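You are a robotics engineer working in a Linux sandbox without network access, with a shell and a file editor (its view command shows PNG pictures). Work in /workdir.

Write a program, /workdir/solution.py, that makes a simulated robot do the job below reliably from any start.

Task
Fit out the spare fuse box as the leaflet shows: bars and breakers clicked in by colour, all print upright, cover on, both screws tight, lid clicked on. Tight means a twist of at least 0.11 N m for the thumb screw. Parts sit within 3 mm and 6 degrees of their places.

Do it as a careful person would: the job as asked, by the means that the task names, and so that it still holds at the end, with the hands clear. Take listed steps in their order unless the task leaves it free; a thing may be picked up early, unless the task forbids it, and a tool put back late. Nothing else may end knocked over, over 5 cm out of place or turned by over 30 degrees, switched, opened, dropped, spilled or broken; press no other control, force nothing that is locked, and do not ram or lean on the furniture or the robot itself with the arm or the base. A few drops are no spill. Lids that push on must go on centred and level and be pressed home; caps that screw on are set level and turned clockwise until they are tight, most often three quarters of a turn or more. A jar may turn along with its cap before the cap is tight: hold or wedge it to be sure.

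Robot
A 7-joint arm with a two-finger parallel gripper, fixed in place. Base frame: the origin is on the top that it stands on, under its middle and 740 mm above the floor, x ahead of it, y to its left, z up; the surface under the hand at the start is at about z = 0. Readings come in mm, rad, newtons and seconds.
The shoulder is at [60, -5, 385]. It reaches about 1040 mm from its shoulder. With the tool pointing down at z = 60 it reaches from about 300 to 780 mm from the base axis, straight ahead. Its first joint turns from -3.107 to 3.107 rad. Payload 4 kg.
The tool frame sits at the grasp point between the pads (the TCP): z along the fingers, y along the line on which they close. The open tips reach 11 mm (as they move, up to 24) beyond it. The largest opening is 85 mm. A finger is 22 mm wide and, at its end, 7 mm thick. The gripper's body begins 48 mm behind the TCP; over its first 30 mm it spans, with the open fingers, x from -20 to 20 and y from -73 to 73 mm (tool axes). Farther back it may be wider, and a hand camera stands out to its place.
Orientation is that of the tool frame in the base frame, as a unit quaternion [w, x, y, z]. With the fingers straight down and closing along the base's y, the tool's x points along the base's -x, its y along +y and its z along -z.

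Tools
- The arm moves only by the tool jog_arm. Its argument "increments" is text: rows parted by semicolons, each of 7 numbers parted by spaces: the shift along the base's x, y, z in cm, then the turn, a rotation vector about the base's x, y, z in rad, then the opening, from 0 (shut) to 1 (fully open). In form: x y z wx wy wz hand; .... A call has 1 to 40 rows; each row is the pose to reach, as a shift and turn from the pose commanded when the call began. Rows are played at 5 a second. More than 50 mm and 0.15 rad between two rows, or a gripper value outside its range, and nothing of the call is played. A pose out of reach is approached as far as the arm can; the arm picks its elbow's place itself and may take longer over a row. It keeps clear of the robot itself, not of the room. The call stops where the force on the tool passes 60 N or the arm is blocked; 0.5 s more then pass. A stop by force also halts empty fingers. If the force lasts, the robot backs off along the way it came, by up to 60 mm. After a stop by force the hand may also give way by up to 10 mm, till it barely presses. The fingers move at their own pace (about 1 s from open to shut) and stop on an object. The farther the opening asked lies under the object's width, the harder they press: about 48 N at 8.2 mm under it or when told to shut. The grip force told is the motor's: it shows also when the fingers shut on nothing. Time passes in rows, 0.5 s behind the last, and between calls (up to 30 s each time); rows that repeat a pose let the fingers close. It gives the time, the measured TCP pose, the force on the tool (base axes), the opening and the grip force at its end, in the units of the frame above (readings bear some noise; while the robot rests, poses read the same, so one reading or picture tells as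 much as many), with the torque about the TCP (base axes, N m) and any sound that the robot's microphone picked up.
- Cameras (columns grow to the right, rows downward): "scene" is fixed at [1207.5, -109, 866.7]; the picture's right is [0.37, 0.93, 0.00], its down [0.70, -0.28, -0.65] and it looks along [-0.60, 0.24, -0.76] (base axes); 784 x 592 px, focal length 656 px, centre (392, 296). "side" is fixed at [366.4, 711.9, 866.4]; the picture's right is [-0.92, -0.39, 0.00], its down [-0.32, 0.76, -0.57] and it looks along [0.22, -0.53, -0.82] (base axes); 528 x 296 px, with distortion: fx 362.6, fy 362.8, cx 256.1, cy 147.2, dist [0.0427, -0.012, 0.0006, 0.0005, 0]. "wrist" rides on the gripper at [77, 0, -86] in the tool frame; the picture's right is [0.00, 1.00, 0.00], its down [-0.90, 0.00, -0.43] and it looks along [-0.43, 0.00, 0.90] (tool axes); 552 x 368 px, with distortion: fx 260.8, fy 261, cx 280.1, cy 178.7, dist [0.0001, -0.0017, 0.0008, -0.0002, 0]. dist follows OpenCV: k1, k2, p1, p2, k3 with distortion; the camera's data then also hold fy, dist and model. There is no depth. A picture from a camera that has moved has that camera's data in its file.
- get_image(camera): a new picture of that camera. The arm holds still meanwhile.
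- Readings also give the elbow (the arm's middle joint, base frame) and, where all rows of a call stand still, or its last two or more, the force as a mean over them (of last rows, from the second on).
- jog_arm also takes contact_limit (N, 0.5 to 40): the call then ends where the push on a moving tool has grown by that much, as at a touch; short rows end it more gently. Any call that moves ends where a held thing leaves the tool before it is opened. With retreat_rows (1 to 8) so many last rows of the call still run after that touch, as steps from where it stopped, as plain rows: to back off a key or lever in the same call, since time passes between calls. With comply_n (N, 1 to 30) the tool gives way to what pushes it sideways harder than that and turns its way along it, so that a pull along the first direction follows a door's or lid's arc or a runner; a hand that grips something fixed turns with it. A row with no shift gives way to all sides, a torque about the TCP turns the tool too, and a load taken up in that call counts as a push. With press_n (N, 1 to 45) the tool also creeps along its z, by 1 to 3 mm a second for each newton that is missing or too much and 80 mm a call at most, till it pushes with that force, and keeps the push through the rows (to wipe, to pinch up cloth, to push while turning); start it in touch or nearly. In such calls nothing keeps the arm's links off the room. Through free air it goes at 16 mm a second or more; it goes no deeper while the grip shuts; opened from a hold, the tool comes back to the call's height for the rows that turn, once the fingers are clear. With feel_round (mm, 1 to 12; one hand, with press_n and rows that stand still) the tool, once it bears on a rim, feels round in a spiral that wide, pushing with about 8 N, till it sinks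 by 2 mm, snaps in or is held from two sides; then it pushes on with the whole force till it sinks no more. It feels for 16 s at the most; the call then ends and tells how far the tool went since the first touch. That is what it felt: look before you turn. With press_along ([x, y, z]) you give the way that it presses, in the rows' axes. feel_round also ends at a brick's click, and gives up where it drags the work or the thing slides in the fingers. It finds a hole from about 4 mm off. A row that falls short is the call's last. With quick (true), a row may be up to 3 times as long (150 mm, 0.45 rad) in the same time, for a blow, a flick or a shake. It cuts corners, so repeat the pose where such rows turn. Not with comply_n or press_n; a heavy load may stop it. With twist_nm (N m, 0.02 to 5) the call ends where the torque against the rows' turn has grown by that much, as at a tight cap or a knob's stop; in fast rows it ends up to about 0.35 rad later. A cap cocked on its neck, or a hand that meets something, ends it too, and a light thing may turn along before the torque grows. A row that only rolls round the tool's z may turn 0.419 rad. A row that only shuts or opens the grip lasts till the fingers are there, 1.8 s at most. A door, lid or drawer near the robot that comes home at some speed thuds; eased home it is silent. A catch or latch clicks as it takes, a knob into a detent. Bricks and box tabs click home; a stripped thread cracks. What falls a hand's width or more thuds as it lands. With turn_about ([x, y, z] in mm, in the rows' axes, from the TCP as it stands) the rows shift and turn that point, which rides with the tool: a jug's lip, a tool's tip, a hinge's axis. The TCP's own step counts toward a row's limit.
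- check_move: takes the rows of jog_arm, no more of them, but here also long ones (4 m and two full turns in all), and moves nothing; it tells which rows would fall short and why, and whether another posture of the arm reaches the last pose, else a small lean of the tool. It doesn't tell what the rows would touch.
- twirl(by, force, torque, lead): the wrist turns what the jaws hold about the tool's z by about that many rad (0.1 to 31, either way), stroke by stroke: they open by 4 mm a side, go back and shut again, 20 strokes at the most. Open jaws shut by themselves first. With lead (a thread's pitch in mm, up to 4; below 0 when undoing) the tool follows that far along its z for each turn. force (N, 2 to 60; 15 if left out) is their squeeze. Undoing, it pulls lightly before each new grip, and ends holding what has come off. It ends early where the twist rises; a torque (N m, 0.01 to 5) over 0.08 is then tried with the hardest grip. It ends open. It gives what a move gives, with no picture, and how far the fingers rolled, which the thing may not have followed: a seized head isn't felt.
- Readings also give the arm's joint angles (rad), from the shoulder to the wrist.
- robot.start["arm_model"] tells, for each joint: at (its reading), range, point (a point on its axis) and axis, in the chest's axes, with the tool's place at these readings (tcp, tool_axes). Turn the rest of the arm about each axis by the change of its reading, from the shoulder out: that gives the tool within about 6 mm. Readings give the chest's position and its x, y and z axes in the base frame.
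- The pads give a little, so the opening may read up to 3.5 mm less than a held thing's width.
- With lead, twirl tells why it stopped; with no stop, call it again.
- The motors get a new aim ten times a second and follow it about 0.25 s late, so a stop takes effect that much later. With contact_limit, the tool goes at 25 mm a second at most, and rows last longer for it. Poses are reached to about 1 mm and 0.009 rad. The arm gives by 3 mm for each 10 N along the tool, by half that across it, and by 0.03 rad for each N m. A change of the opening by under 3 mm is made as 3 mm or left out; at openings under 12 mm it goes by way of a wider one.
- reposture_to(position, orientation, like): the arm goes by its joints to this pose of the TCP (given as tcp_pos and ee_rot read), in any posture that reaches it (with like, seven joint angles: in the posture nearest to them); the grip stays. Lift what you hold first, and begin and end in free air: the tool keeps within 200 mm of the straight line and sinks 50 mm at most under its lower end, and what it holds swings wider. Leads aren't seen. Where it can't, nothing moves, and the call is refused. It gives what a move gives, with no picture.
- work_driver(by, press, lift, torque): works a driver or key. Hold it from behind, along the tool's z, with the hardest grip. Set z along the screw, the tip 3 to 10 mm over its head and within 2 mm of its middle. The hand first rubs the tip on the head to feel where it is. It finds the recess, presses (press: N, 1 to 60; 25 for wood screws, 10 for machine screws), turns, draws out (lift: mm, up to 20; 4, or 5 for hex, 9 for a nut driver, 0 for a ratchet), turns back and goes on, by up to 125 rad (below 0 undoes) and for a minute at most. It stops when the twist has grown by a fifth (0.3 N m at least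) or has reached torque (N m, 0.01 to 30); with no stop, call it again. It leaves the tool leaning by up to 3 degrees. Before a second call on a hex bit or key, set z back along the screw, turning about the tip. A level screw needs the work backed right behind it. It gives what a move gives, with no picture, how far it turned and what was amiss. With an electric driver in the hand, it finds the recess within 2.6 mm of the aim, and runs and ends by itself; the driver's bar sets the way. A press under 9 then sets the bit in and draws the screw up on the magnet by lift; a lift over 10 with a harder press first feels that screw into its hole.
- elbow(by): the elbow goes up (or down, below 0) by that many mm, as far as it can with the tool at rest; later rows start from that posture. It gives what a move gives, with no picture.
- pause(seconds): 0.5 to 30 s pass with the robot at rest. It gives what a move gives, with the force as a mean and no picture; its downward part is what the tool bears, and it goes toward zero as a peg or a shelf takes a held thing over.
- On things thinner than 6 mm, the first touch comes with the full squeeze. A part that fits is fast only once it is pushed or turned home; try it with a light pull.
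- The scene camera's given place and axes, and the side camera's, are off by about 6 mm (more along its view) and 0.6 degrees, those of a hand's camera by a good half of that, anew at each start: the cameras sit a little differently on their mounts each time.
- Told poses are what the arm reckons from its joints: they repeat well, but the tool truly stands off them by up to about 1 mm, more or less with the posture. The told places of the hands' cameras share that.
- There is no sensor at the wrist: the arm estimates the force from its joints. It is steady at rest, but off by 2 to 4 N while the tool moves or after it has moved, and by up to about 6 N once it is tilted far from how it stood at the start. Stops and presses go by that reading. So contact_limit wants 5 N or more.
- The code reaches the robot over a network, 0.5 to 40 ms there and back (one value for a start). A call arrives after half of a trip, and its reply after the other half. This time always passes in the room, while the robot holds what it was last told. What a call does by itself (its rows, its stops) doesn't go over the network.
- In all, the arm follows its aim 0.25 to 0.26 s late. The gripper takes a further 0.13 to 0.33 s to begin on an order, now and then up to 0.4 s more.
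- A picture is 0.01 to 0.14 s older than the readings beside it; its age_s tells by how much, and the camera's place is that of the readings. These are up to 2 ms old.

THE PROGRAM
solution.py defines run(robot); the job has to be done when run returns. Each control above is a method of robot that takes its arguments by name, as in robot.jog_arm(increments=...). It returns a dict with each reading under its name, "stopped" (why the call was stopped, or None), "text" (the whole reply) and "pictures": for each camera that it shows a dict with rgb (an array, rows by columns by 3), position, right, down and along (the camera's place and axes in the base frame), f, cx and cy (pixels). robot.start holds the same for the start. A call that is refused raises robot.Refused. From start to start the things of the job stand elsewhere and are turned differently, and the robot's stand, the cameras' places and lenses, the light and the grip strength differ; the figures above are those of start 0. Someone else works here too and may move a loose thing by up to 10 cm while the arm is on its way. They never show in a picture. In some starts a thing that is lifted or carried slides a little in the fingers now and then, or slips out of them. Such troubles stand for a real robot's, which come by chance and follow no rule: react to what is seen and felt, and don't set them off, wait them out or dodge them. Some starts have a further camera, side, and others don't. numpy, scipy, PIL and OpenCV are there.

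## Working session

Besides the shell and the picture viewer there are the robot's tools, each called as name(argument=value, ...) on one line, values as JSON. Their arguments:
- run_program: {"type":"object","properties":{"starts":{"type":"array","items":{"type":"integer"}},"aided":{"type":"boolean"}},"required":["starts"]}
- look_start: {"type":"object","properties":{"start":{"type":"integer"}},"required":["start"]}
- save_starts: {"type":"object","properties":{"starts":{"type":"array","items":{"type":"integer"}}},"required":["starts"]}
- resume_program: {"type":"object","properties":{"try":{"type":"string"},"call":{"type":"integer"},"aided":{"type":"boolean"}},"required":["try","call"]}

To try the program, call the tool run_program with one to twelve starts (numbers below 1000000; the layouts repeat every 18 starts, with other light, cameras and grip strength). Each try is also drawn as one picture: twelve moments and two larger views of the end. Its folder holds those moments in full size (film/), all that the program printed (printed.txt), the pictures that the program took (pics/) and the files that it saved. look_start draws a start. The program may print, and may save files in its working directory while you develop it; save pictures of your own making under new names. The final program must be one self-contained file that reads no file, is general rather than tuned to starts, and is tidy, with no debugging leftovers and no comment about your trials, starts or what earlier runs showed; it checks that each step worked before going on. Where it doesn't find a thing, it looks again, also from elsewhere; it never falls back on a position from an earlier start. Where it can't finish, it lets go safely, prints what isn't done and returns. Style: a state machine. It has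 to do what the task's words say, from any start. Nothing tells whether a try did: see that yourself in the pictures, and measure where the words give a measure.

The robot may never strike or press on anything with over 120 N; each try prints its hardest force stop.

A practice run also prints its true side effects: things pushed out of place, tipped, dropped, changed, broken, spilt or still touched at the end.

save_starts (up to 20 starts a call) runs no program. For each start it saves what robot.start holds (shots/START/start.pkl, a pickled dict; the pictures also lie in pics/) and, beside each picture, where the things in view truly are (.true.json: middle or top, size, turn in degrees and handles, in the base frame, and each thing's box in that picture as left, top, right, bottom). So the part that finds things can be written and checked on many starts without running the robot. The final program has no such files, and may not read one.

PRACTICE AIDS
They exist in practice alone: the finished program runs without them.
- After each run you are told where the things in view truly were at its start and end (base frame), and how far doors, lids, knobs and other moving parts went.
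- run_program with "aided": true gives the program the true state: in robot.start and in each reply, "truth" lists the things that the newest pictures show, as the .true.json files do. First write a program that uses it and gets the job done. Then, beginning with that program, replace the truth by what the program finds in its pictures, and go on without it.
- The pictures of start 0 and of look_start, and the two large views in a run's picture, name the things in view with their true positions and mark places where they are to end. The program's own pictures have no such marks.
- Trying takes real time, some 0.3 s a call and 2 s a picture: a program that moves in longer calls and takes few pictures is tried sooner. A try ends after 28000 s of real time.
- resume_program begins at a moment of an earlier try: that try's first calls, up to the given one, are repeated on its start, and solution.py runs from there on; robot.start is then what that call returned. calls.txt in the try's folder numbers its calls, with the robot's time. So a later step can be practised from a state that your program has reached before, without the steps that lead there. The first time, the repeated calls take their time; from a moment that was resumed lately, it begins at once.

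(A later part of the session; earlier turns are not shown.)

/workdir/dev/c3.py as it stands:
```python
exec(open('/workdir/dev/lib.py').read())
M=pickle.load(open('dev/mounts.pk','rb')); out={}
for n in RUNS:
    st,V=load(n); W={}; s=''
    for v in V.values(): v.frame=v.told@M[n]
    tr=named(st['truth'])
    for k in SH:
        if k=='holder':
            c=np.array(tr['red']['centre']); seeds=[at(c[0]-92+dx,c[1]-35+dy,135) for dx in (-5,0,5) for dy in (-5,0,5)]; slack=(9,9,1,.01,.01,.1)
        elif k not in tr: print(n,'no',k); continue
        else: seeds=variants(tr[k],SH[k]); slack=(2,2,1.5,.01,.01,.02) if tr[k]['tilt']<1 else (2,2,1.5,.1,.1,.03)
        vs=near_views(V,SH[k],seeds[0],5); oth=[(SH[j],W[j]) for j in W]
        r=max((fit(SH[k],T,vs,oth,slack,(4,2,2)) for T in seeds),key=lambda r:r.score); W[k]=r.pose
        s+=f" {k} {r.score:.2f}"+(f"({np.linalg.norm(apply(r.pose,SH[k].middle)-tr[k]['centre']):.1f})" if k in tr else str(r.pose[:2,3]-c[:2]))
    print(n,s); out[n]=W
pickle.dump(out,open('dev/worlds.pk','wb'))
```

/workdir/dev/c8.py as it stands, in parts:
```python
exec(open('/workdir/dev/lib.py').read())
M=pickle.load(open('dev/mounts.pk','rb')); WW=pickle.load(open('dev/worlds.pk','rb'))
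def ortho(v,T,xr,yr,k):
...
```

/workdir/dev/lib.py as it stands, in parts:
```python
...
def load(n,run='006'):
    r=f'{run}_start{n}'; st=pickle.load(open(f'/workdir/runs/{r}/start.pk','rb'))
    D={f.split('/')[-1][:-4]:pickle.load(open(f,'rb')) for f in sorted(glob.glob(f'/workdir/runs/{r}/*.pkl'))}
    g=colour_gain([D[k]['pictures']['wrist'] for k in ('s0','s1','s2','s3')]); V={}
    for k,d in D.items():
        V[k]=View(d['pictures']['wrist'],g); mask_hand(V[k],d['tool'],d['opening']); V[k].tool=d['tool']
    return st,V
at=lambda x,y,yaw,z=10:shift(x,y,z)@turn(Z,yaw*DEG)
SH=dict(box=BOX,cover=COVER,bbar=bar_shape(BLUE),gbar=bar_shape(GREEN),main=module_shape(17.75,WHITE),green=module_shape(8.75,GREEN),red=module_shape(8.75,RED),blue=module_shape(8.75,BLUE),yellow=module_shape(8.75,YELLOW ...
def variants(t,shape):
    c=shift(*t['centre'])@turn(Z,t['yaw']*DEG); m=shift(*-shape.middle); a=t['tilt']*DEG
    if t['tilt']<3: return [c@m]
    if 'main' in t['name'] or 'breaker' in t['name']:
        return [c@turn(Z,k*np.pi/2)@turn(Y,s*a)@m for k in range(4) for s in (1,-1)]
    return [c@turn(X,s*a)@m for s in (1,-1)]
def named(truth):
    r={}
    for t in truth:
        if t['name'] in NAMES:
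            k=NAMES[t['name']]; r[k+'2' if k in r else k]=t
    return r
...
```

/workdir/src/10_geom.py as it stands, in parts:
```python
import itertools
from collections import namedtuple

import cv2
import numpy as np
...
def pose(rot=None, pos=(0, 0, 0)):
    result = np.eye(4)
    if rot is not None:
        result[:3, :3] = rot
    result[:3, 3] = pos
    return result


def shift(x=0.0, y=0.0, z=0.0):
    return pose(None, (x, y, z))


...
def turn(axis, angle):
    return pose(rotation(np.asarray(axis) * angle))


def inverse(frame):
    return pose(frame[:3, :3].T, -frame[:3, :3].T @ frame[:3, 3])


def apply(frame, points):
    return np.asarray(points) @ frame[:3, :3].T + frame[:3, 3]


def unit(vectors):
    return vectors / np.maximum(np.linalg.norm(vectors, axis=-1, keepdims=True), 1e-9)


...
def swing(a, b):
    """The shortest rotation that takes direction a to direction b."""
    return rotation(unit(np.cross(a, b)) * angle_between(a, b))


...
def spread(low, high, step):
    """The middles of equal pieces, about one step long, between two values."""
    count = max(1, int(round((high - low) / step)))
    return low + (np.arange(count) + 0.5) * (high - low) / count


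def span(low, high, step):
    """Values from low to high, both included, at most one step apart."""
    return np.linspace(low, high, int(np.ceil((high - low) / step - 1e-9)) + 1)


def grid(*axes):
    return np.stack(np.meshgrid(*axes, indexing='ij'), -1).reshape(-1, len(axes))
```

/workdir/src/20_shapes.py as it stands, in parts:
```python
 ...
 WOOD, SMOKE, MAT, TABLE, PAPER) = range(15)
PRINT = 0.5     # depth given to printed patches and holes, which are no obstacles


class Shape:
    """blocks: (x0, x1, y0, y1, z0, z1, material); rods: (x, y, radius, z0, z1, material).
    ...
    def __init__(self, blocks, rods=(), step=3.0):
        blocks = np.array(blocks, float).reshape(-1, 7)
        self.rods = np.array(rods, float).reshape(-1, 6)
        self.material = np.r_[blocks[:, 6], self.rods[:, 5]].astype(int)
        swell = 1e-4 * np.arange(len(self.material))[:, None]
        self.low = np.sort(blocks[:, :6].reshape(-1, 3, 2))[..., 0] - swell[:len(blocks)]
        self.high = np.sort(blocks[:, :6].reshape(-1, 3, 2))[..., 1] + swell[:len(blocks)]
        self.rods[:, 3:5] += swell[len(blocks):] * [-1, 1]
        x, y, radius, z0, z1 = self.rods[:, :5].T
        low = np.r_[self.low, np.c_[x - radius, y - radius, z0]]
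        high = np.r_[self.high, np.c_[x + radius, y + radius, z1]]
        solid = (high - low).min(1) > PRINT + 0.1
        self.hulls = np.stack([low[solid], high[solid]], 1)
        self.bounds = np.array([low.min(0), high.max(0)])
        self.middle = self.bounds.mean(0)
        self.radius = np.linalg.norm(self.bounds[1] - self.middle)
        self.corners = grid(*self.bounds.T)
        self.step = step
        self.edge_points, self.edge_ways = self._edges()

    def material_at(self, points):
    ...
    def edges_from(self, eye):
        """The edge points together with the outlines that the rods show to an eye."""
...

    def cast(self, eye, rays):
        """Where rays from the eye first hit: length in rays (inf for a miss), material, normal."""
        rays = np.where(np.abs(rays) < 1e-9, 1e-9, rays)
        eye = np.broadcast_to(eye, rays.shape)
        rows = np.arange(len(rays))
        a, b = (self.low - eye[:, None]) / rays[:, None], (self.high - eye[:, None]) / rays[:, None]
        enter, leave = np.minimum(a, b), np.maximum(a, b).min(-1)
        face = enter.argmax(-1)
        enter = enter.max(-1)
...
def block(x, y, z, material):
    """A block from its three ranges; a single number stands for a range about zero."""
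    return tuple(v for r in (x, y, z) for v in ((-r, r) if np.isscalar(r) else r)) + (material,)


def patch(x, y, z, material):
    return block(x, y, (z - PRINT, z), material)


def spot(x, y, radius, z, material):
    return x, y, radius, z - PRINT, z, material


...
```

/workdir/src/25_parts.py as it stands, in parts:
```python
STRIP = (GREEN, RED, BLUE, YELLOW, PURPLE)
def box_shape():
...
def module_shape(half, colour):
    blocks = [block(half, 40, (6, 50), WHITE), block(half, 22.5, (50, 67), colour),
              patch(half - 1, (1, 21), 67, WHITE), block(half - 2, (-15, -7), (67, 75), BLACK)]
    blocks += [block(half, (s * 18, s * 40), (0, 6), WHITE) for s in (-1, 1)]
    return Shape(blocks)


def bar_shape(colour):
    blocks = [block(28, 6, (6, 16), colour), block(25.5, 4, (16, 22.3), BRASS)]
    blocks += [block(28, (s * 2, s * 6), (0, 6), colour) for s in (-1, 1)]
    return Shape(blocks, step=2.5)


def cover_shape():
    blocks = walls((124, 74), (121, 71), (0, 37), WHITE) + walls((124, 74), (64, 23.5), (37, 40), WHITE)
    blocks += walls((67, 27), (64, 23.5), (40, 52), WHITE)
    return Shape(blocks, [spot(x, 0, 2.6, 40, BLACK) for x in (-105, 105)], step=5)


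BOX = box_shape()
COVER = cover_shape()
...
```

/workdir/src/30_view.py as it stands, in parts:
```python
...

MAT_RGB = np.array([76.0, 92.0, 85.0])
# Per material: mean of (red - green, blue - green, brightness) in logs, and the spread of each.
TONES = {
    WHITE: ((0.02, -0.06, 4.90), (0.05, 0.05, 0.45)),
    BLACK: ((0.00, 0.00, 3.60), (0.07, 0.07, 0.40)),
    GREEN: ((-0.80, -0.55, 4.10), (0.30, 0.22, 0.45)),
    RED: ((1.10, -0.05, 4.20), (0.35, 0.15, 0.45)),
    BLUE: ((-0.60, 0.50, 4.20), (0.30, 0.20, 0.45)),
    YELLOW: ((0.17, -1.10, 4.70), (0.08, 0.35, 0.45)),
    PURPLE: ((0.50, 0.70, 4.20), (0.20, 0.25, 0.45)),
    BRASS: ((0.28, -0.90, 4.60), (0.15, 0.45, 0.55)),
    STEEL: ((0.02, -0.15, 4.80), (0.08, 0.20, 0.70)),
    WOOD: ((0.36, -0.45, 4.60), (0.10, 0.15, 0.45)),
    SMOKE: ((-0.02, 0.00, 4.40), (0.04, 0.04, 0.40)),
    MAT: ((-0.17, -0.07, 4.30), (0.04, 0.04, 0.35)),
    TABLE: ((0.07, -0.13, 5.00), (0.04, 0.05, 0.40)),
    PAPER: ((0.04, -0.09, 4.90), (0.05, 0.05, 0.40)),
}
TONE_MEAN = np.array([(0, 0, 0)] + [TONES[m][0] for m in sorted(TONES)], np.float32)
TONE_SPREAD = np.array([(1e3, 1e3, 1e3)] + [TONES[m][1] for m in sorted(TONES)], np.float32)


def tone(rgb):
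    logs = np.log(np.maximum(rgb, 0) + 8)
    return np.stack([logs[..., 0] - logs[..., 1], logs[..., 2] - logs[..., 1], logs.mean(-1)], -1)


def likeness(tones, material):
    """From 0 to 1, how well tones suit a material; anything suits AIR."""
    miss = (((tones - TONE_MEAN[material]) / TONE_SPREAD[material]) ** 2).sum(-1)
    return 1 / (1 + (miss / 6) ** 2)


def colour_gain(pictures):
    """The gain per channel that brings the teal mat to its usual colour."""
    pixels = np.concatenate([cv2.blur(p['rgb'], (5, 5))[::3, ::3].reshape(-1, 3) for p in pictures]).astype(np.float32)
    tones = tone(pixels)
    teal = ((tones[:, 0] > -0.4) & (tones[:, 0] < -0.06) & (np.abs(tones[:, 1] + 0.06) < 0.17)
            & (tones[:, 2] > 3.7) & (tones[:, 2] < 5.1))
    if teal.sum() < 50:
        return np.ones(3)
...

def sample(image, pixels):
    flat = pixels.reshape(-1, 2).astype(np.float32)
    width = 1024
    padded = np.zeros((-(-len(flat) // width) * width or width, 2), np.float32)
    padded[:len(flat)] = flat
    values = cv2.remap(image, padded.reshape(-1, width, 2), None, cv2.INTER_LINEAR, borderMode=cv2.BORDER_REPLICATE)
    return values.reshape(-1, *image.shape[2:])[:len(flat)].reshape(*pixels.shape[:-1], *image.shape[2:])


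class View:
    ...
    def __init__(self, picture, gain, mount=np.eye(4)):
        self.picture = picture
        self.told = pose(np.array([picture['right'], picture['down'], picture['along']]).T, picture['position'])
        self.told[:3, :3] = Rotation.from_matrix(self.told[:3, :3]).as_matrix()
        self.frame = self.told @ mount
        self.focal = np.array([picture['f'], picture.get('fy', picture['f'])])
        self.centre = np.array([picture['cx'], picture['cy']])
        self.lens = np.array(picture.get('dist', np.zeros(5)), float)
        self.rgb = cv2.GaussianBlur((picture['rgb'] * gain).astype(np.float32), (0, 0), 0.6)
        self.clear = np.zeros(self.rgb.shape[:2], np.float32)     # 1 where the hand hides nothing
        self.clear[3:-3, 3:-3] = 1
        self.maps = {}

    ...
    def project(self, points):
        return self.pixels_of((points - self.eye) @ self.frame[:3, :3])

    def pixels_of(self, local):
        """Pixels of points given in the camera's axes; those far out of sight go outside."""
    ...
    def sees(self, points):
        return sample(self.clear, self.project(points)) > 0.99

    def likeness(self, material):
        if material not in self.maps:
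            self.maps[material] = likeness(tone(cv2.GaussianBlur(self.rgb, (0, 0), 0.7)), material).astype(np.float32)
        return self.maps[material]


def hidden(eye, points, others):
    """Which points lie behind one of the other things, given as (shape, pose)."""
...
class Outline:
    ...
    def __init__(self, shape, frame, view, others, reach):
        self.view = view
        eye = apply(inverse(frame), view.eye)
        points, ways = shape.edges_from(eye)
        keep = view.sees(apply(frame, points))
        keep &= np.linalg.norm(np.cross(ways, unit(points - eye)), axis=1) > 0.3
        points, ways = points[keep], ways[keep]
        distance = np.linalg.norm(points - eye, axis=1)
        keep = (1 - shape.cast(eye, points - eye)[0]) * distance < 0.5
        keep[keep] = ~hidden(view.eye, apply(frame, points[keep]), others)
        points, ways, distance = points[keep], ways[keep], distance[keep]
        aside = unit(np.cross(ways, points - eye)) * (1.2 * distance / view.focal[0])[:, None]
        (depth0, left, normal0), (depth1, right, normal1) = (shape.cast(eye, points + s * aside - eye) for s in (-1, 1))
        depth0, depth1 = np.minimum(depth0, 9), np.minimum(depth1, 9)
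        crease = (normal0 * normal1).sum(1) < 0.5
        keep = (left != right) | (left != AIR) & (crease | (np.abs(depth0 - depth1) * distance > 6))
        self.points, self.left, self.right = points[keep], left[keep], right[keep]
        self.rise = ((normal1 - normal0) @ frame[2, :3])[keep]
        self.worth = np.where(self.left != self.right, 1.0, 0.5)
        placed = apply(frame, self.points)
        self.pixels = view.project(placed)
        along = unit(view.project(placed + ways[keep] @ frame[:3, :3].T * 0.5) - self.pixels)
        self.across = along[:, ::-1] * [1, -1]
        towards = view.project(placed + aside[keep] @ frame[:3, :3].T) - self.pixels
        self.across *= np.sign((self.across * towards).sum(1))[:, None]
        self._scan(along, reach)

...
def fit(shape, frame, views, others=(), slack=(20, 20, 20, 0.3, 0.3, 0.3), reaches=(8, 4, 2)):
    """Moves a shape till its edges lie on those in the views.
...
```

View /workdir/v/a.png

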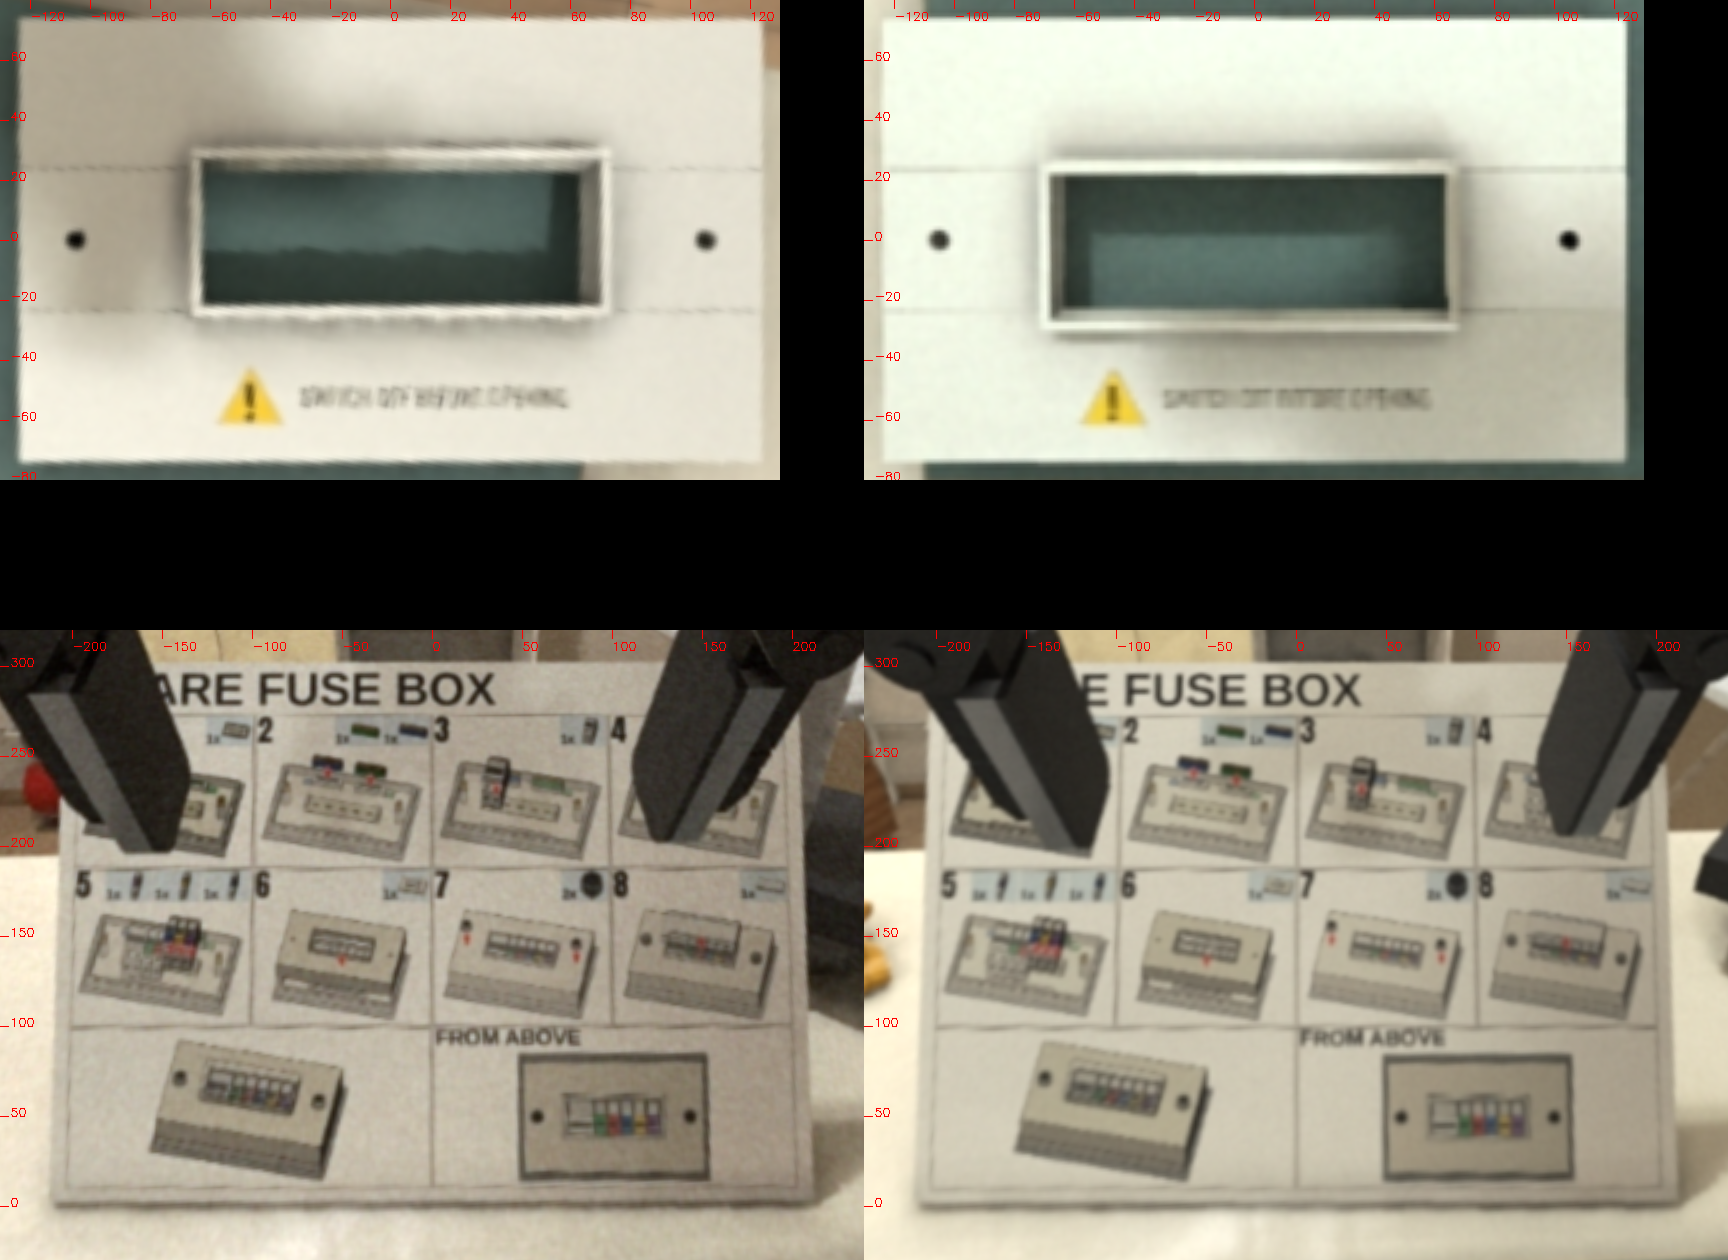

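```bash
cd /workdir && python3 - <<'E'
import re
s=open('src/30_view.py').read()
a=s.index('MAT_RGB ='); b=s.index('def sample(')
s=s[:a]+'''MAT_RGB = np.array([76.0, 92.0, 85.0])
WHITE_RGB = np.array([1.0, 1.0, 0.93])
# Per material: the ends of its run of hues (red - green, blue - green, over brightness), which
# glare pales; the scatter about that run; the least and the greatest log brightness.
TONES = np.array([
    (0.00, 0.00, 0.00, 0.01, 99.0, -9.0, 9.0),          # AIR
    (-0.02, -0.04, 0.04, -0.13, 0.035, 4.0, 5.8),       # WHITE
    (-0.03, -0.01, 0.07, -0.11, 0.060, 0.0, 4.2),       # BLACK
    (-0.32, -0.33, -1.30, -0.93, 0.070, 3.2, 5.3),      # GREEN
    (0.40, -0.05, 1.40, -0.08, 0.060, 3.3, 5.3),        # RED
    (-0.08, 0.20, -0.58, 0.80, 0.085, 3.4, 5.3),        # BLUE
    (0.10, -0.40, 0.30, -0.87, 0.060, 3.8, 5.5),        # YELLOW
    (0.13, 0.16, 0.41, 0.65, 0.055, 3.5, 5.3),          # PURPLE
    (0.08, -0.35, 0.38, -0.72, 0.100, 3.7, 5.6),        # BRASS
    (-0.04, -0.03, 0.07, -0.24, 0.045, 4.1, 5.9),       # STEEL
    (0.17, -0.23, 0.33, -0.39, 0.045, 3.5, 5.1),        # WOOD
    (-0.10, -0.05, 0.01, -0.04, 0.025, 4.2, 5.4),       # SMOKE
    (-0.19, -0.07, -0.14, -0.09, 0.025, 3.5, 4.7),      # MAT
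    (0.02, -0.10, 0.11, -0.18, 0.025, 4.3, 5.6),        # TABLE
    (-0.02, -0.04, 0.07, -0.16, 0.040, 4.0, 5.6),       # PAPER
], np.float32)


def tone(rgb):
    red, green, blue = np.moveaxis(rgb, -1, 0)
    level = (red + green + blue) / 3 + 8
    return np.stack([(red - green) / level, (blue - green) / level, np.log(level)], -1)


def likeness(tones, material):
    """From 0 to 1, how well tones suit a material; anything suits AIR."""
    a0, b0, a1, b1, scatter, least, most = np.moveaxis(TONES[material], -1, 0)
    a, b, level = tones[..., 0] - a0, tones[..., 1] - b0, tones[..., 2]
    along = np.clip((a * (a1 - a0) + b * (b1 - b0)) / ((a1 - a0) ** 2 + (b1 - b0) ** 2), 0, 1)
    miss = ((a - along * (a1 - a0)) ** 2 + (b - along * (b1 - b0)) ** 2) / scatter ** 2
    miss += ((level - np.clip(level, least, most)) / 0.15) ** 2
    return 1 / (1 + (miss / 3) ** 2)


def teal(rgb):
    """Pixels that may be the mat, whatever the camera's colour cast."""
    a, b, level = np.moveaxis(tone(rgb), -1, 0)
    return (a > -0.4) & (a < -0.05) & (np.abs(b + 0.06) < 0.18) & (level > 3.6) & (level < 5.2)


def colour_gain(pictures):
    """The gain per channel that brings the teal mat to its usual colour."""
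    pixels = np.concatenate([cv2.blur(p['rgb'], (5, 5))[::3, ::3].reshape(-1, 3) for p in pictures]).astype(np.float32)
    mat = pixels[teal(pixels)]
    if len(mat) < 50:
        return np.ones(3)
    return MAT_RGB / np.median(mat[mat[:, 1] >= np.percentile(mat[:, 1], 30)], 0)


'''+s[b:]
s=s.replace('''        self.rgb = cv2.GaussianBlur((picture['rgb'] * gain).astype(np.float32), (0, 0), 0.6)
''','''        brightest = 250 * (gain / WHITE_RGB).min() * WHITE_RGB
        self.rgb = cv2.GaussianBlur(np.minimum(picture['rgb'] * gain, brightest).astype(np.float32), (0, 0), 0.6)
''')
s=s.replace('''    def likeness(self, material):
        if material not in self.maps:
            self.maps[material] = likeness(tone(cv2.GaussianBlur(self.rgb, (0, 0), 0.7)), material).astype(np.float32)
        return self.maps[material]
''','''    @cached_property
    def tones(self):
        return tone(cv2.GaussianBlur(self.rgb, (0, 0), 0.8))

    def likeness(self, material):
        if material not in self.maps:
            self.maps[material] = likeness(self.tones, material)
        return self.maps[material]

    @cached_property
    def grain(self):
        """The picture's edges, thinned, as vectors at twice the angle of their gradient."""
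        logs = np.log(cv2.GaussianBlur(self.rgb, (0, 0), 0.5) + 20)
        logs = 2 * logs - logs.mean(-1, keepdims=True)
        dx, dy = (cv2.Sobel(logs, cv2.CV_32F, k, 1 - k) / 8 for k in (1, 0))
        double = np.dstack([(dx * dx - dy * dy).mean(-1), (2 * dx * dy).mean(-1)])
        power = np.linalg.norm(double, axis=-1)
        angle = np.arctan2(double[..., 1], double[..., 0]) / 2
        way = np.dstack([np.cos(angle), np.sin(angle)])
        pixels = np.indices(power.shape)[::-1].transpose(1, 2, 0)
        ridge = (power >= sample(power, pixels + way)) & (power > sample(power, pixels - way))
        return double * (ridge * self.clear / (power + 0.025 ** 2))[..., None]

    def blurred_grain(self, width):
        if ('grain', width) not in self.maps:
            self.maps['grain', width] = np.clip(cv2.GaussianBlur(self.grain, (0, 0), width) * 2.5 * width, -1, 1)
        return self.maps['grain', width]
''')
s=s.replace('''        points, ways = shape.edges_from(eye)
        keep = view.sees(apply(frame, points))
        keep &= np.linalg.norm(np.cross(ways, unit(points - eye)), axis=1) > 0.3
        points, ways = points[keep], ways[keep]
        distance = np.linalg.norm(points - eye, axis=1)
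        keep = (1 - shape.cast(eye, points - eye)[0]) * distance < 0.5
        keep[keep] = ~hidden(view.eye, apply(frame, points[keep]), others)
        points, ways, distance = points[keep], ways[keep], distance[keep]
        aside = unit(np.cross(ways, points - eye)) * (1.2 * distance / view.focal[0])[:, None]
        (depth0, left, normal0), (depth1, right, normal1) = (shape.cast(eye, points + s * aside - eye) for s in (-1, 1))
        depth0, depth1 = np.minimum(depth0, 9), np.minimum(depth1, 9)
        crease = (normal0 * normal1).sum(1) < 0.5
        keep = (left != right) | (left != AIR) & (crease | (np.abs(depth0 - depth1) * distance > 6))
        self.points, self.left, self.right = points[keep], left[keep], right[keep]
        self.rise = ((normal1 - normal0) @ frame[2, :3])[keep]
''','''        points, ways, aside, left, right, fold = shape.aspect(eye, 1.2 / view.focal[0])
        keep = view.sees(apply(frame, points))
        keep[keep] = ~hidden(view.eye, apply(frame, points[keep]), others)
        self.points, self.left, self.right = points[keep], left[keep], right[keep]
        self.rise = fold[keep] @ frame[2, :3]
''')
open('src/30_view.py','w').write(s)

s=open('src/20_shapes.py').read()
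s=s.replace('''    def cast(self, eye, rays):''','''    def aspect(self, eye, fineness):
        """The edges that an eye of this angular fineness sees.

        For each: point, direction, a step across it, the materials before and after, the change of normal.
        """
        points, ways = self.edges_from(eye)
        distance = np.linalg.norm(points - eye, axis=1)
        keep = np.linalg.norm(np.cross(ways, points - eye), axis=1) > 0.3 * distance
        keep &= (1 - self.cast(eye, points - eye)[0]) * distance < 0.5
        points, ways, distance = points[keep], ways[keep], distance[keep]
        aside = unit(np.cross(ways, points - eye)) * (fineness * distance)[:, None]
        (depth0, left, normal0), (depth1, right, normal1) = (self.cast(eye, points + s * aside - eye) for s in (-1, 1))
        jump = np.abs(np.minimum(depth0, 9) - np.minimum(depth1, 9)) * distance > 6
        keep = (left != right) | (left != AIR) & (jump | ((normal0 * normal1).sum(1) < 0.5))
        return [field[keep] for field in (points, ways, aside, left, right, normal1 - normal0)]

    def sketch(self, index):
        """A few points on the faces and edges that show from one of SIDES: faces, materials, edges, directions."""
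        if index not in self.sketches:
            eye = self.middle + SIDES[index] * (250 + self.radius)
            across = swing(Z, SIDES[index])[:, :2]
            rays = self.middle - eye + grid(*[spread(-1.2, 1.2, 0.04)] * 2) @ across.T * self.radius
            length, material, _ = self.cast(eye, rays)
            share = np.bincount(material)[material] ** -0.5 * (material != AIR)
            faces = evenly(share, SKETCH)
            points, ways, _, left, right, _ = self.aspect(eye, 0.004)
            edges = evenly(np.where(left != right, 1.0, 0.4), SKETCH)
            self.sketches[index] = (eye + rays[faces] * length[faces, None], material[faces], points[edges], ways[edges])
        return self.sketches[index]

    def cast(self, eye, rays):''')
s=s.replace('''        self.step = step
''','''        self.step = step
        self.sketches = {}
''')
s=s.replace('''PRINT = 0.5     # depth given to printed patches and holes, which are no obstacles
''','''PRINT = 0.5     # depth given to printed patches and holes, which are no obstacles
SKETCH = 48     # points of each kind in a shape's sketch
SIDES = directions(90)
''')
open('src/20_shapes.py','w').write(s)

s=open('src/10_geom.py').read()
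s=s.replace('from collections import namedtuple\n','from collections import namedtuple\nfrom functools import cached_property\n')
s+='''

def directions(count):
    """Unit vectors spread evenly over all sides."""
    z, angle = spread(-1, 1, 2 / count), np.arange(count) * np.pi * (3 - np.sqrt(5))
    return np.c_[np.sqrt(1 - z * z) * np.cos(angle), np.sqrt(1 - z * z) * np.sin(angle), z]


def evenly(weights, count):
    """So many indices, each drawn about as often as its weight says."""
    return np.searchsorted(np.cumsum(weights), spread(0, 1, 1 / count) * np.sum(weights))


def poses(rot, pos):
    """Many poses at once; the two arguments broadcast."""
    shape = np.broadcast_shapes(np.shape(rot)[:-2], np.shape(pos)[:-1])
    result = np.tile(np.eye(4), shape + (1, 1))
    result[..., :3, :3], result[..., :3, 3] = rot, pos
    return result


def rotations(vectors):
    return Rotation.from_rotvec(np.array(vectors, float)).as_matrix()
'''
open('src/10_geom.py','w').write(s)

s=open('src/25_parts.py').read()
s=s.replace('''    return Shape(blocks, [spot(x, 0, 2.6, 40, BLACK) for x in (-105, 105)], step=5)''','''    blocks += [patch((-56, -38), (-62, -55), 40, YELLOW), patch((-51, -43), (-55, -47), 40, YELLOW)]
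    return Shape(blocks, [spot(x, 0, 3, 40, BLACK) for x in (-105, 105)], step=5)


def leaflet_shape():
    """The panel, with its foot edge along x and its print towards z."""
    blocks = [block(210, (0, 300), (-4, 0), PAPER), patch((46, 154), (14, 84), 0, STEEL)]
    blocks += [patch(200, (y - 2, y + 2), 0, STEEL) for y in (12, 100, 187, 274)]
    blocks += [patch((x - 2, x + 2), (y, 274), 0, STEEL) for x, y in ((-200, 12), (-100, 100), (0, 12), (100, 100), (200, 12))]
    return Shape(blocks, step=12)''')
s+='''BOARD = Shape([block(420, 155, (0, 10), MAT)], step=12)
LEAFLET = leaflet_shape()
'''
open('src/25_parts.py','w').write(s)
E
cat > src/35_search.py <<'E'


# ----------------------------------------------------------------------------
# Searching pictures for a shape
# ----------------------------------------------------------------------------

RANDOM = np.random.default_rng(0)


def resemblance(shape, frames, views, blur, stride=1):
    """For many poses, from about 0 to 1: how like the shape's sketch the views look there."""
    total, seen = np.zeros(len(frames)), np.zeros(len(frames))
    middles = frames[:, :3, :3] @ shape.middle + frames[:, :3, 3]
    materials = np.unique(shape.material)
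    for view in views:
        height, width = view.clear.shape
        local = (middles - view.eye) @ view.frame[:3, :3]
        margin = shape.radius * view.focal[0] / np.maximum(local[:, 2:], 1)
        pixels = view.pixels_of(local)
        inside = np.flatnonzero(((pixels > -margin / 2) & (pixels < [width, height] + margin / 2)).all(1) & (local[:, 2] > 40))
        if not len(inside):
            continue
        grain = view.blurred_grain(float(np.clip(np.round(blur * view.focal[0] / np.median(local[inside, 2])), 1, 6)))
        maps = np.stack([(2 * view.likeness(m) - 1) * view.clear for m in materials])
        for chunk in np.array_split(inside, -(-len(inside) // 4000)):
            placed = (inverse(view.frame) @ frames[chunk]).astype(np.float32)
            sides, which = np.unique(((-local[chunk, None] @ placed[:, :3, :3])[:, 0] @ SIDES.T).argmax(1), return_inverse=True)
            faces, material, edges, ways = (np.array(field)[:, ::stride] for field in zip(*map(shape.sketch, sides)))
            points = np.concatenate([faces, edges, edges + ways], 1).astype(np.float32)[which]
            points = points @ placed[:, :3, :3].transpose(0, 2, 1) + placed[:, None, :3, 3]
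            on_faces, on_edges, ahead = np.split(points[..., :2] / np.maximum(points[..., 2:], 1), 3, axis=1)
            along = ahead - on_edges
            along = (along[..., 0] + 1j * along[..., 1]) ** 2
            (fx, fy), (ex, ey) = (np.clip(np.moveaxis(p * view.focal + view.centre + 0.5, -1, 0), 0,
                                          [[[width - 1]], [[height - 1]]]).astype(int) for p in (on_faces, on_edges))
            colour = maps[np.searchsorted(materials, material)[which], fy, fx].mean(1)
            found = grain[ey, ex]
            edge = -((found[..., 0] * along.real + found[..., 1] * along.imag) / (np.abs(along) + 1e-12)).mean(1)
            total[chunk] += 0.4 * colour + 0.9 * edge
            seen[chunk] += view.clear[fy, fx].mean(1)
    return total / (seen + 0.3)


def distinct(shape, frames, scores, count, apart):
    """The best poses, leaving out those whose corners lie near a better one's."""
    order = np.argsort(-scores)[:100 * count]
    corners = frames[order, :3, :3] @ shape.corners.T + frames[order, :3, 3:]
    chosen, left = [], np.arange(len(order))
    while len(left) and len(chosen) < count:
        chosen.append(order[left[0]])
        left = left[np.abs(corners[left] - corners[left[0]]).max((1, 2)) > apart]
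    return np.array(chosen, int)


def climb(shape, frames, views, freedom, blurs=(4, 4, 3, 3, 2, 2, 1.5, 1.5), tries=24):
    """Improves poses by random steps. freedom: 0 to 1 for each shift and turn in the base's axes."""
    for blur in blurs:
        steps = RANDOM.normal(size=(len(frames), tries, 6)) * freedom * blur * 0.6
        steps *= RANDOM.random(steps.shape) < 0.6
        steps[:, 0] = 0
        rot = rotations(steps[..., 3:].reshape(-1, 3) * 1.6 / shape.radius).reshape(-1, tries, 3, 3) @ frames[:, None, :3, :3]
        middles = frames[:, :3, :3] @ shape.middle + frames[:, :3, 3]
        trials = poses(rot, middles[:, None] + steps[..., :3] - rot @ shape.middle)
        scores = resemblance(shape, trials.reshape(-1, 4, 4), views, blur).reshape(-1, tries)
        frames, scores = trials[np.arange(len(frames)), scores.argmax(1)], scores.max(1)
    return frames, scores


def best_fit(shape, guesses, views, others, freedom):
    """The pose that suits the views best, starting from many rough guesses."""
    freedom = np.array(freedom)
    for stride, count in ((3, 2500), (1, 40)):
        scores = resemblance(shape, guesses, views, 4, stride)
        guesses = guesses[np.argsort(-scores)[:count] if stride > 1 else distinct(shape, guesses, scores, count, 8)]
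    frames, scores = climb(shape, guesses, views, freedom)
    results = []
    for index in distinct(shape, frames, scores, 4, 4):
        if scores[index] > scores.max() - 0.12:
            result = fit(shape, frames[index], views, others, (freedom + 0.02) * [8, 8, 8, 0.2, 0.2, 0.2], (4, 2))
            results.append(result._replace(score=(result.score + resemblance(shape, result.pose[None], views, 1.5)[0]) / 2))
    return max(results, key=lambda result: result.score)


def unexplained(view, material, others):
    """A view's likeness to a material, less what the known things show of it."""
    known = np.zeros(view.clear.shape, np.uint8)
    for shape, frame in others:
        for (low, high), kind in zip(shape.pieces, shape.material):
            if kind == material or material == SMOKE and kind != MAT:
                pixels = view.project(apply(frame, grid(*zip(low, high))))
                cv2.fillConvexPoly(known, cv2.convexHull(np.round(pixels).astype(np.int32)), 1)
    return view.likeness(material) * (1 - cv2.dilate(known, np.ones((3, 3), np.uint8)))


def seeds(points, maps, views, count):
    """Those of the points where the views show most of a material."""
    total, seen = np.zeros(len(points)), np.zeros(len(points))
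    for view, image in zip(views, maps):
        clear, value = sample(np.dstack([view.clear, image]), view.project(points)).T
        total, seen = total + clear * value, seen + clear
    share = total / (seen + 0.2)
    order = np.argsort(-share)[:count]
    return points[order[share[order] > 0.3]]
E
sed -i 's/        solid = (high - low).min(1) > PRINT + 0.1/        self.pieces = np.stack([low, high], 1)/; s/        self.hulls = np.stack(\[low\[solid\], high\[solid\]\], 1)/        self.hulls = self.pieces[(high - low).min(1) > PRINT + 0.1]/' src/20_shapes.py
time python3 dev/c3.py
```

```text
0  box 0.68(1.6) cover 0.84(1.7) bbar 0.71(1.4) gbar 0.70(2.2) main 0.76(1.8) green 0.62(1.2) red 0.60(0.6) blue 0.71(0.7) yellow 0.68(1.3) purple 0.60(1.4) screw 0.68(0.7) screw2 0.51(1.1) lid 0.52(1.0) holder 0.70[-91.57 -35.67]
1  box 0.60(2.4) cover 0.77(2.1) bbar 0.57(1.7) gbar 0.56(2.2) main 0.23(2.5) green 0.55(1.9) red 0.59(2.1) blue 0.64(2.2) yellow 0.73(2.3) purple 0.62(2.4) screw 0.27(2.1) screw2 0.24(1.0) lid 0.41(2.7) holder 0.59[-93.7  -37.33]
3  box 0.53(2.3) cover 0.70(3.1) bbar 0.57(3.2) gbar 0.49(2.9) main 0.19(2.0) green 0.56(2.4) red 0.53(2.1) blue 0.63(2.9) yellow 0.65(2.3) purple 0.59(2.5) screw 0.16(1.0) screw2 0.31(3.2) lid 0.41(2.5) holder 0.65[-90.67 -36.96]
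4  box 0.71(1.5) cover 0.86(2.0) bbar 0.73(1.5) gbar 0.73(1.6) main 0.72(1.8) green 0.62(1.2) red 0.60(0.2) blue 0.72(0.7) yellow 0.65(0.9) purple 0.67(1.5) screw 0.58(1.3) screw2 0.42(4.0) lid 0.73(0.3) holder 0.68[-92.09 -35.07]
7  box 0.69(0.9) cover 0.81(1.1) bbar 0.67(1.7) gbar 0.77(1.1) main 0.22(1.6) green 0.53(1.6) red 0.58(1.8) blue 0.59(0.8) yellow 0.69(1.5) purple 0.61(0.7) screw 0.55(1.3) screw2 0.69(1.9) lid 0.61(1.5) holder 0.68[-93.2  -34.88]
9  box 0.72(1.9) cover 0.87(1.5) bbar 0.71(1.7) gbar 0.73(2.0) main 0.77(1.2) green 0.65(0.5) red 0.67(1.1) blue 0.73(0.7) yellow 0.69(0.7) purple 0.73(0.4) screw 0.28(1.7) screw2 0.31(1.5) lid 0.45(1.9) holder 0.77[-90.8  -35.49]
10  box 0.73(1.4) cover 0.84(1.7) bbar 0.73(1.9) gbar 0.78(1.5) main 0.72(2.2) green 0.59(1.0) red 0.62(1.3) blue 0.71(1.2) yellow 0.66(1.0) purple 0.71(0.9) screw 0.68(1.3) screw2 0.83(1.0) lid 0.48(1.5) holder 0.72[-90.62 -35.55]
14  box 0.68(1.1) cover 0.81(1.1) bbar 0.80(1.0) gbar 0.65(1.1) main 0.15(1.1) green 0.60(1.1) red 0.53(0.6) blue 0.69(1.3) yellow 0.65(1.0) purple 0.61(1.1) screw 0.29(1.0) screw2 0.73(1.3) lid 0.49(0.6) holder 0.72[-91.8  -35.53]
16  box 0.58(1.2) cover 0.74(1.1) bbar 0.50(0.8) gbar 0.61(0.8) main 0.20(1.7) green 0.53(0.7) red 0.55(1.0) blue 0.63(1.2) yellow 0.60(0.7) purple 0.57(1.7) screw 0.22(2.4) screw2 0.29(1.9) lid 0.48(1.0) holder 0.66[-92.19 -34.69]
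17  box 0.65(1.0) cover 0.79(0.7) bbar 0.68(1.5) gbar 0.73(1.0) main 0.74(0.7) green 0.57(0.5) red 0.56(1.2) blue 0.67(1.1) yellow 0.63(0.7) purple 0.61(0.8) screw 0.56(1.6) screw2 0.64(1.4) lid 0.49(1.6) holder 0.64[-91.66 -35.89]
real	0m17.761s
user	0m17.762s
sys	0m0.176s
```

```bash
cd /workdir && python3 - <<'E'
s=open('src/25_parts.py').read()
a=s.index('BOX = box_shape()')
s=s[:a]+'''class Kind:
    """What is known of one sort of thing.

    key, marks: a telling material, and the middles of compact spots of it.
    rests: the poses in which it stays on a level top; the first is upright.
    turns: how many equal looks it has in a turn about its own z (0: it is round).
    """

    def __init__(self, shape, key, marks, tumbles=(), turns=1, upright=np.eye(4)):
        self.shape, self.key, self.marks, self.turns = shape, key, np.array(marks, float), turns
        self.rests = [upright]
        for axis, quarters in tumbles:
            rest = turn(axis, quarters * np.pi / 2)
            self.rests.append(shift(z=-apply(rest, shape.corners)[:, 2].min()) @ rest)


def module_kind(half, colour):
    key, mark = (BLACK, (0, -11, 71)) if colour == WHITE else (colour, (0, -6, 60))
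    return Kind(module_shape(half, colour), key, [mark], [(Y, 1), (Y, -1), (X, 1), (X, -1)])


def bar_kind(colour):
    return Kind(bar_shape(colour), colour, [(0, 0, 9)], [(X, 1), (X, 2)], turns=2)


BOARD = Shape([block(420, 155, (0, 10), MAT)], step=12)
LEAFLET = leaflet_shape()
BOX = Kind(box_shape(), BRASS, [(-105, 0, 56), (105, 0, 56)])
COVER = Kind(cover_shape(), YELLOW, [(-47, -56, 40)])
LID = Kind(Shape([block(70.5, 30, (0, 20), SMOKE)], step=4), SMOKE, [(0, 0, 20)], turns=2)
SCREW = Kind(Shape([], [(0, 0, 2, 0, 14, STEEL), (0, 0, 9.6, 14, 29, BLACK)], step=1.5), BLACK, [(0, 0, 22)],
             [(X, 1), (X, 2)], turns=0, upright=shift(z=-14))
HOLDER = Kind(Shape([block(42, 16, (0, 16), WOOD)], [spot(x, 0, 2.5, 16, BLACK) for x in (-22, 22)]),
              WOOD, [(0, 0, 16)], turns=2)
MAIN = module_kind(17.75, WHITE)
BREAKERS = {colour: module_kind(8.75, colour) for colour in STRIP}
BARS = {colour: bar_kind(colour) for colour in (BLUE, GREEN)}
'''
open('src/25_parts.py','w').write(s)
s=open('src/35_search.py').read()
a=s.index('def unexplained')
s=s[:a]+'''def key_map(view, material, others):
    """Where a view shows compact spots of a material that the known things don't account for."""
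    known = np.zeros(view.clear.shape, np.uint8)
    for shape, frame in others:
        for (low, high), own in zip(shape.pieces, shape.material):
            if own == material or material == SMOKE and own != MAT and high[2] < 40:
                pixels = view.project(apply(frame, grid(*zip(low, high))))
                cv2.fillConvexPoly(known, cv2.convexHull(np.round(pixels).astype(np.int32)), 1)
    image = view.likeness(material) * (1 - cv2.dilate(known, np.ones((3, 3), np.uint8))) * view.clear
    scale = view.focal[0] / max(view.eye[2] - 40, 80)
    if material == SMOKE:
        return cv2.blur(image, (int(40 * scale),) * 2)
    image = cv2.blur(image, (max(2, int(3 * scale)),) * 2)
    image = cv2.morphologyEx(image, cv2.MORPH_TOPHAT, np.ones((int(45 * scale),) * 2, np.uint8))
    return cv2.dilate(image, np.ones((int(4 * scale) * 2 + 1,) * 2, np.uint8))


def seeds(points, maps, views, count):
    """Those of the points that stand out most in the views' maps."""
    total, seen = np.zeros(len(points)), np.zeros(len(points))
    for view, image in zip(views, maps):
        clear, value = sample(np.dstack([view.clear, image]), view.project(points)).T
        total, seen = total + clear * value, seen + clear
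    share = total / (seen + 0.3)
    order = np.argsort(-share)[:count]
    return points[order[share[order] > 0.2]]


def tops(places, others):
    """The height of the table, or of what stands on it, at each place."""
    heights = np.zeros(len(places))
    for shape, frame in others:
        near = np.flatnonzero(np.linalg.norm(places - apply(frame, shape.middle)[:2], axis=1) < shape.radius)
        if len(near):
            eyes = apply(inverse(frame), np.c_[places[near], np.full(len(near), 500.0)])
            heights[near] = np.maximum(heights[near], 500 - shape.cast(eyes, np.tile(-frame[2, :3], (len(near), 1)))[0])
    return heights


def search(kind, views, others, places, anyhow=False):
    """The best fit of a thing that rests near one of the places, or lies there anyhow; None if nothing shows."""
    maps = [key_map(view, kind.key, others) for view in views]
    guesses = []
    if anyhow:
        near = seeds(np.array([(x, y, z) for z in range(8, 110, 6) for x, y in places]), maps, views, 600)
        if len(near):
            rot = rotations(Rotation.random(60000, random_state=RANDOM).as_rotvec())
            guesses.append(poses(rot, near[RANDOM.integers(len(near), size=len(rot))] - rot @ kind.marks[0]))
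    else:
        ground = tops(places, others)
        for rest, mark in itertools.product(kind.rests, kind.marks):
            near = seeds(np.c_[places, ground + apply(rest, mark)[2]], maps, views, 900 if kind.key in (BLACK, SMOKE) else 300)
            whole = 2 * np.pi / (1 if abs(rest[2, 2]) < 0.5 else kind.turns or 50)
            rot = rotations(np.outer(spread(0, whole, min(0.3, 9 / kind.shape.radius)), Z)) @ rest[:3, :3]
            guesses.append(poses(rot, near[:, None] - rot @ mark).reshape(-1, 4, 4))
    if not sum(map(len, guesses)):
        return None
    return best_fit(kind.shape, np.concatenate(guesses), views, others, FREE if anyhow or len(kind.rests) > 1 else LEVEL)
'''
s=s.replace("RANDOM = np.random.default_rng(0)\n","RANDOM = np.random.default_rng(0)\nFREE = np.array([1, 1, 0.7, 0.7, 0.7, 1])\nLEVEL = np.array([1, 1, 0.1, 0.01, 0.01, 1])\n").replace("    freedom = np.array(freedom)\n","")
s=s.replace("(freedom + 0.02) * [8, 8, 8, 0.2, 0.2, 0.2]","freedom * [8, 8, 8, 0.2, 0.2, 0.2]")
open('src/35_search.py','w').write(s)
s=open('dev/lib.py').read()
a=s.index('SH=dict('); b=s.index('def variants')
s=s[:a]+'''KD=dict(box=BOX,cover=COVER,green=BREAKERS[GREEN],red=BREAKERS[RED],blue=BREAKERS[BLUE],yellow=BREAKERS[YELLOW],purple=BREAKERS[PURPLE],bbar=BARS[BLUE],gbar=BARS[GREEN],main=MAIN,holder=HOLDER,screw=SCREW,screw2=SCREW,lid=LID)
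SH={k:v.shape for k,v in KD.items()}
'''+s[b:]
open('dev/lib.py','w').write(s)
E
cat > dev/s1.py <<'E'
exec(open('/workdir/dev/lib.py').read())
M=pickle.load(open('dev/mounts.pk','rb')); out={}
for n in map(int,sys.argv[1:]):
    st,V=load(n); W={}; s=''
    for v in V.values(): v.frame=v.told@M[n]
    tr=named(st['truth']); B=np.array(tr['red']['centre'])+[153.5,-129,0]; board=at(B[0],B[1],135,0)
    vs=[V[k] for k in 's0 s1 s2 s3 c0 c1 c2'.split()]; oth=[(BOARD,board)]
    places=apply(board,grid(span(-520,500,4),span(-240,300,4),[0]))[:,:2]
    for k in KD:
        t0=time.time(); r=search(KD[k],vs,oth,places)
        if r is None: s+=f' {k} NONE'; continue
        W[k]=r.pose; oth.append((SH[k],r.pose)); c=apply(r.pose,SH[k].middle)
        e=min([np.linalg.norm(c-t['centre']) for j,t in tr.items() if j.rstrip('2')==k.rstrip('2')] or [0])
        s+=f" {k} {r.score:.2f}({e:.0f}|{time.time()-t0:.1f}s)"
    print(n,s,flush=True); pickle.dump(W,open(f'dev/w{n}.pk','wb'))
E
export OMP_NUM_THREADS=1 OPENBLAS_NUM_THREADS=1; (python3 dev/s1.py 0 1 3 4 7 & python3 dev/s1.py 9 10 14 16 17; wait)
```

```text
9  box 0.82(2|3.5s) cover 0.77(2|1.3s) green 0.67(1|1.5s) red 0.75(1|1.4s) blue 0.68(1|1.4s) yellow 0.69(1|1.6s) purple 0.69(0|1.1s) bbar 0.85(2|0.9s) gbar 0.84(1|1.0s) main 0.80(1|3.3s) holder 0.64(0|0.6s) screw 0.79(3|1.0s) screw2 0.61(1|0.9s) lid 0.62(2|0.5s)
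0  box 0.81(2|3.9s) cover 0.81(2|1.5s) green 0.66(1|1.5s) red 0.71(1|1.5s) blue 0.67(1|1.5s) yellow 0.68(1|1.8s) purple 0.59(1|1.1s) bbar 0.83(2|1.1s) gbar 0.77(2|0.9s) main 0.81(2|4.0s) holder 0.63(0|0.6s) screw 0.68(2|1.1s) screw2 0.60(1|1.0s) lid 0.52(2|0.8s)
10  box 0.84(1|2.1s) cover 0.77(2|1.0s) green 0.64(1|1.1s) red 0.70(1|1.0s) blue 0.67(1|1.2s) yellow 0.74(1|1.1s) purple 0.70(1|0.7s) bbar 0.83(2|0.8s) gbar 0.55(4|0.7s) main 0.52(590|2.8s) holder 0.64(0|0.4s) screw 0.67(1|0.7s) screw2 0.58(1|0.7s) lid 0.60(1|0.6s)
1  box 0.77(2|2.2s) cover 0.73(2|1.1s) green 0.64(2|1.2s) red 0.65(2|1.2s) blue 0.65(2|1.2s) yellow 0.64(2|1.5s) purple 0.65(3|0.8s) bbar 0.75(1|0.8s) gbar 0.75(2|0.8s) main 0.56(3|3.0s) holder 0.63(0|0.5s) screw 0.77(4|0.7s) screw2 0.58(2|0.7s) lid 0.38(2|0.7s)
14  box 0.80(1|1.8s) cover 0.79(1|0.8s) green 0.64(1|1.0s) red 0.67(1|1.0s) blue 0.63(1|1.0s) yellow 0.66(1|1.2s) purple 0.60(1|0.8s) bbar 0.62(1|0.7s) gbar 0.75(0|0.6s) main 0.77(1|3.0s) holder 0.63(0|0.5s) screw 0.74(2|0.8s) screw2 0.60(2|0.7s) lid 0.59(1|0.8s)
3  box 0.67(2|2.0s) cover 0.65(3|0.8s) green 0.60(3|1.0s) red 0.68(2|1.0s) blue 0.60(3|1.0s) yellow 0.63(2|1.1s) purple 0.62(3|0.7s) bbar 0.76(3|0.7s) gbar 0.79(3|0.7s) main 0.51(433|2.6s) holder 0.65(0|0.5s) screw 0.64(2|0.7s) screw2 0.56(204|0.6s) lid 0.54(156|0.7s)
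16  box 0.74(1|2.0s) cover 0.71(1|0.9s) green 0.62(1|1.0s) red 0.59(1|1.0s) blue 0.58(1|1.1s) yellow 0.62(0|1.2s) purple 0.62(2|0.7s) bbar 0.58(1|0.7s) gbar 0.76(1|0.7s) main 0.69(2|2.4s) holder 0.61(0|0.5s) screw 0.65(1|0.9s) screw2 0.61(1|0.9s) lid 0.42(1|0.7s)
4  box 0.81(1|2.0s) cover 0.80(2|0.9s) green 0.67(2|1.0s) red 0.71(1|1.0s) blue 0.65(1|1.1s) yellow 0.72(2|1.1s) purple 0.65(2|0.8s) bbar 0.57(3|0.8s) gbar 0.82(1|0.9s) main 0.81(2|3.3s) holder 0.65(0|0.4s) screw 0.71(1|0.8s) screw2 0.68(185|0.7s) lid 0.56(1|0.7s)
17  box 0.77(1|2.7s) cover 0.75(1|1.1s) green 0.63(1|1.2s) red 0.69(1|1.2s) blue 0.59(1|1.2s) yellow 0.64(1|1.4s) purple 0.61(2|0.9s) bbar 0.80(1|0.8s) gbar 0.70(1|0.7s) main 0.75(1|3.3s) holder 0.69(0|0.5s) screw 0.60(1|0.9s) screw2 0.60(2|0.9s) lid 0.60(1|0.7s)
7  box 0.79(1|2.5s) cover 0.70(1|1.1s) green 0.59(3|1.2s) red 0.62(3|1.2s) blue 0.55(2|1.4s) yellow 0.66(2|1.5s) purple 0.59(2|0.7s) bbar 0.75(1|0.8s) gbar 0.65(1|0.8s) main 0.52(7|3.3s) holder 0.56(0|0.6s) screw 0.76(3|0.9s) screw2 0.59(1|0.9s) lid 0.43(2|0.8s)
```

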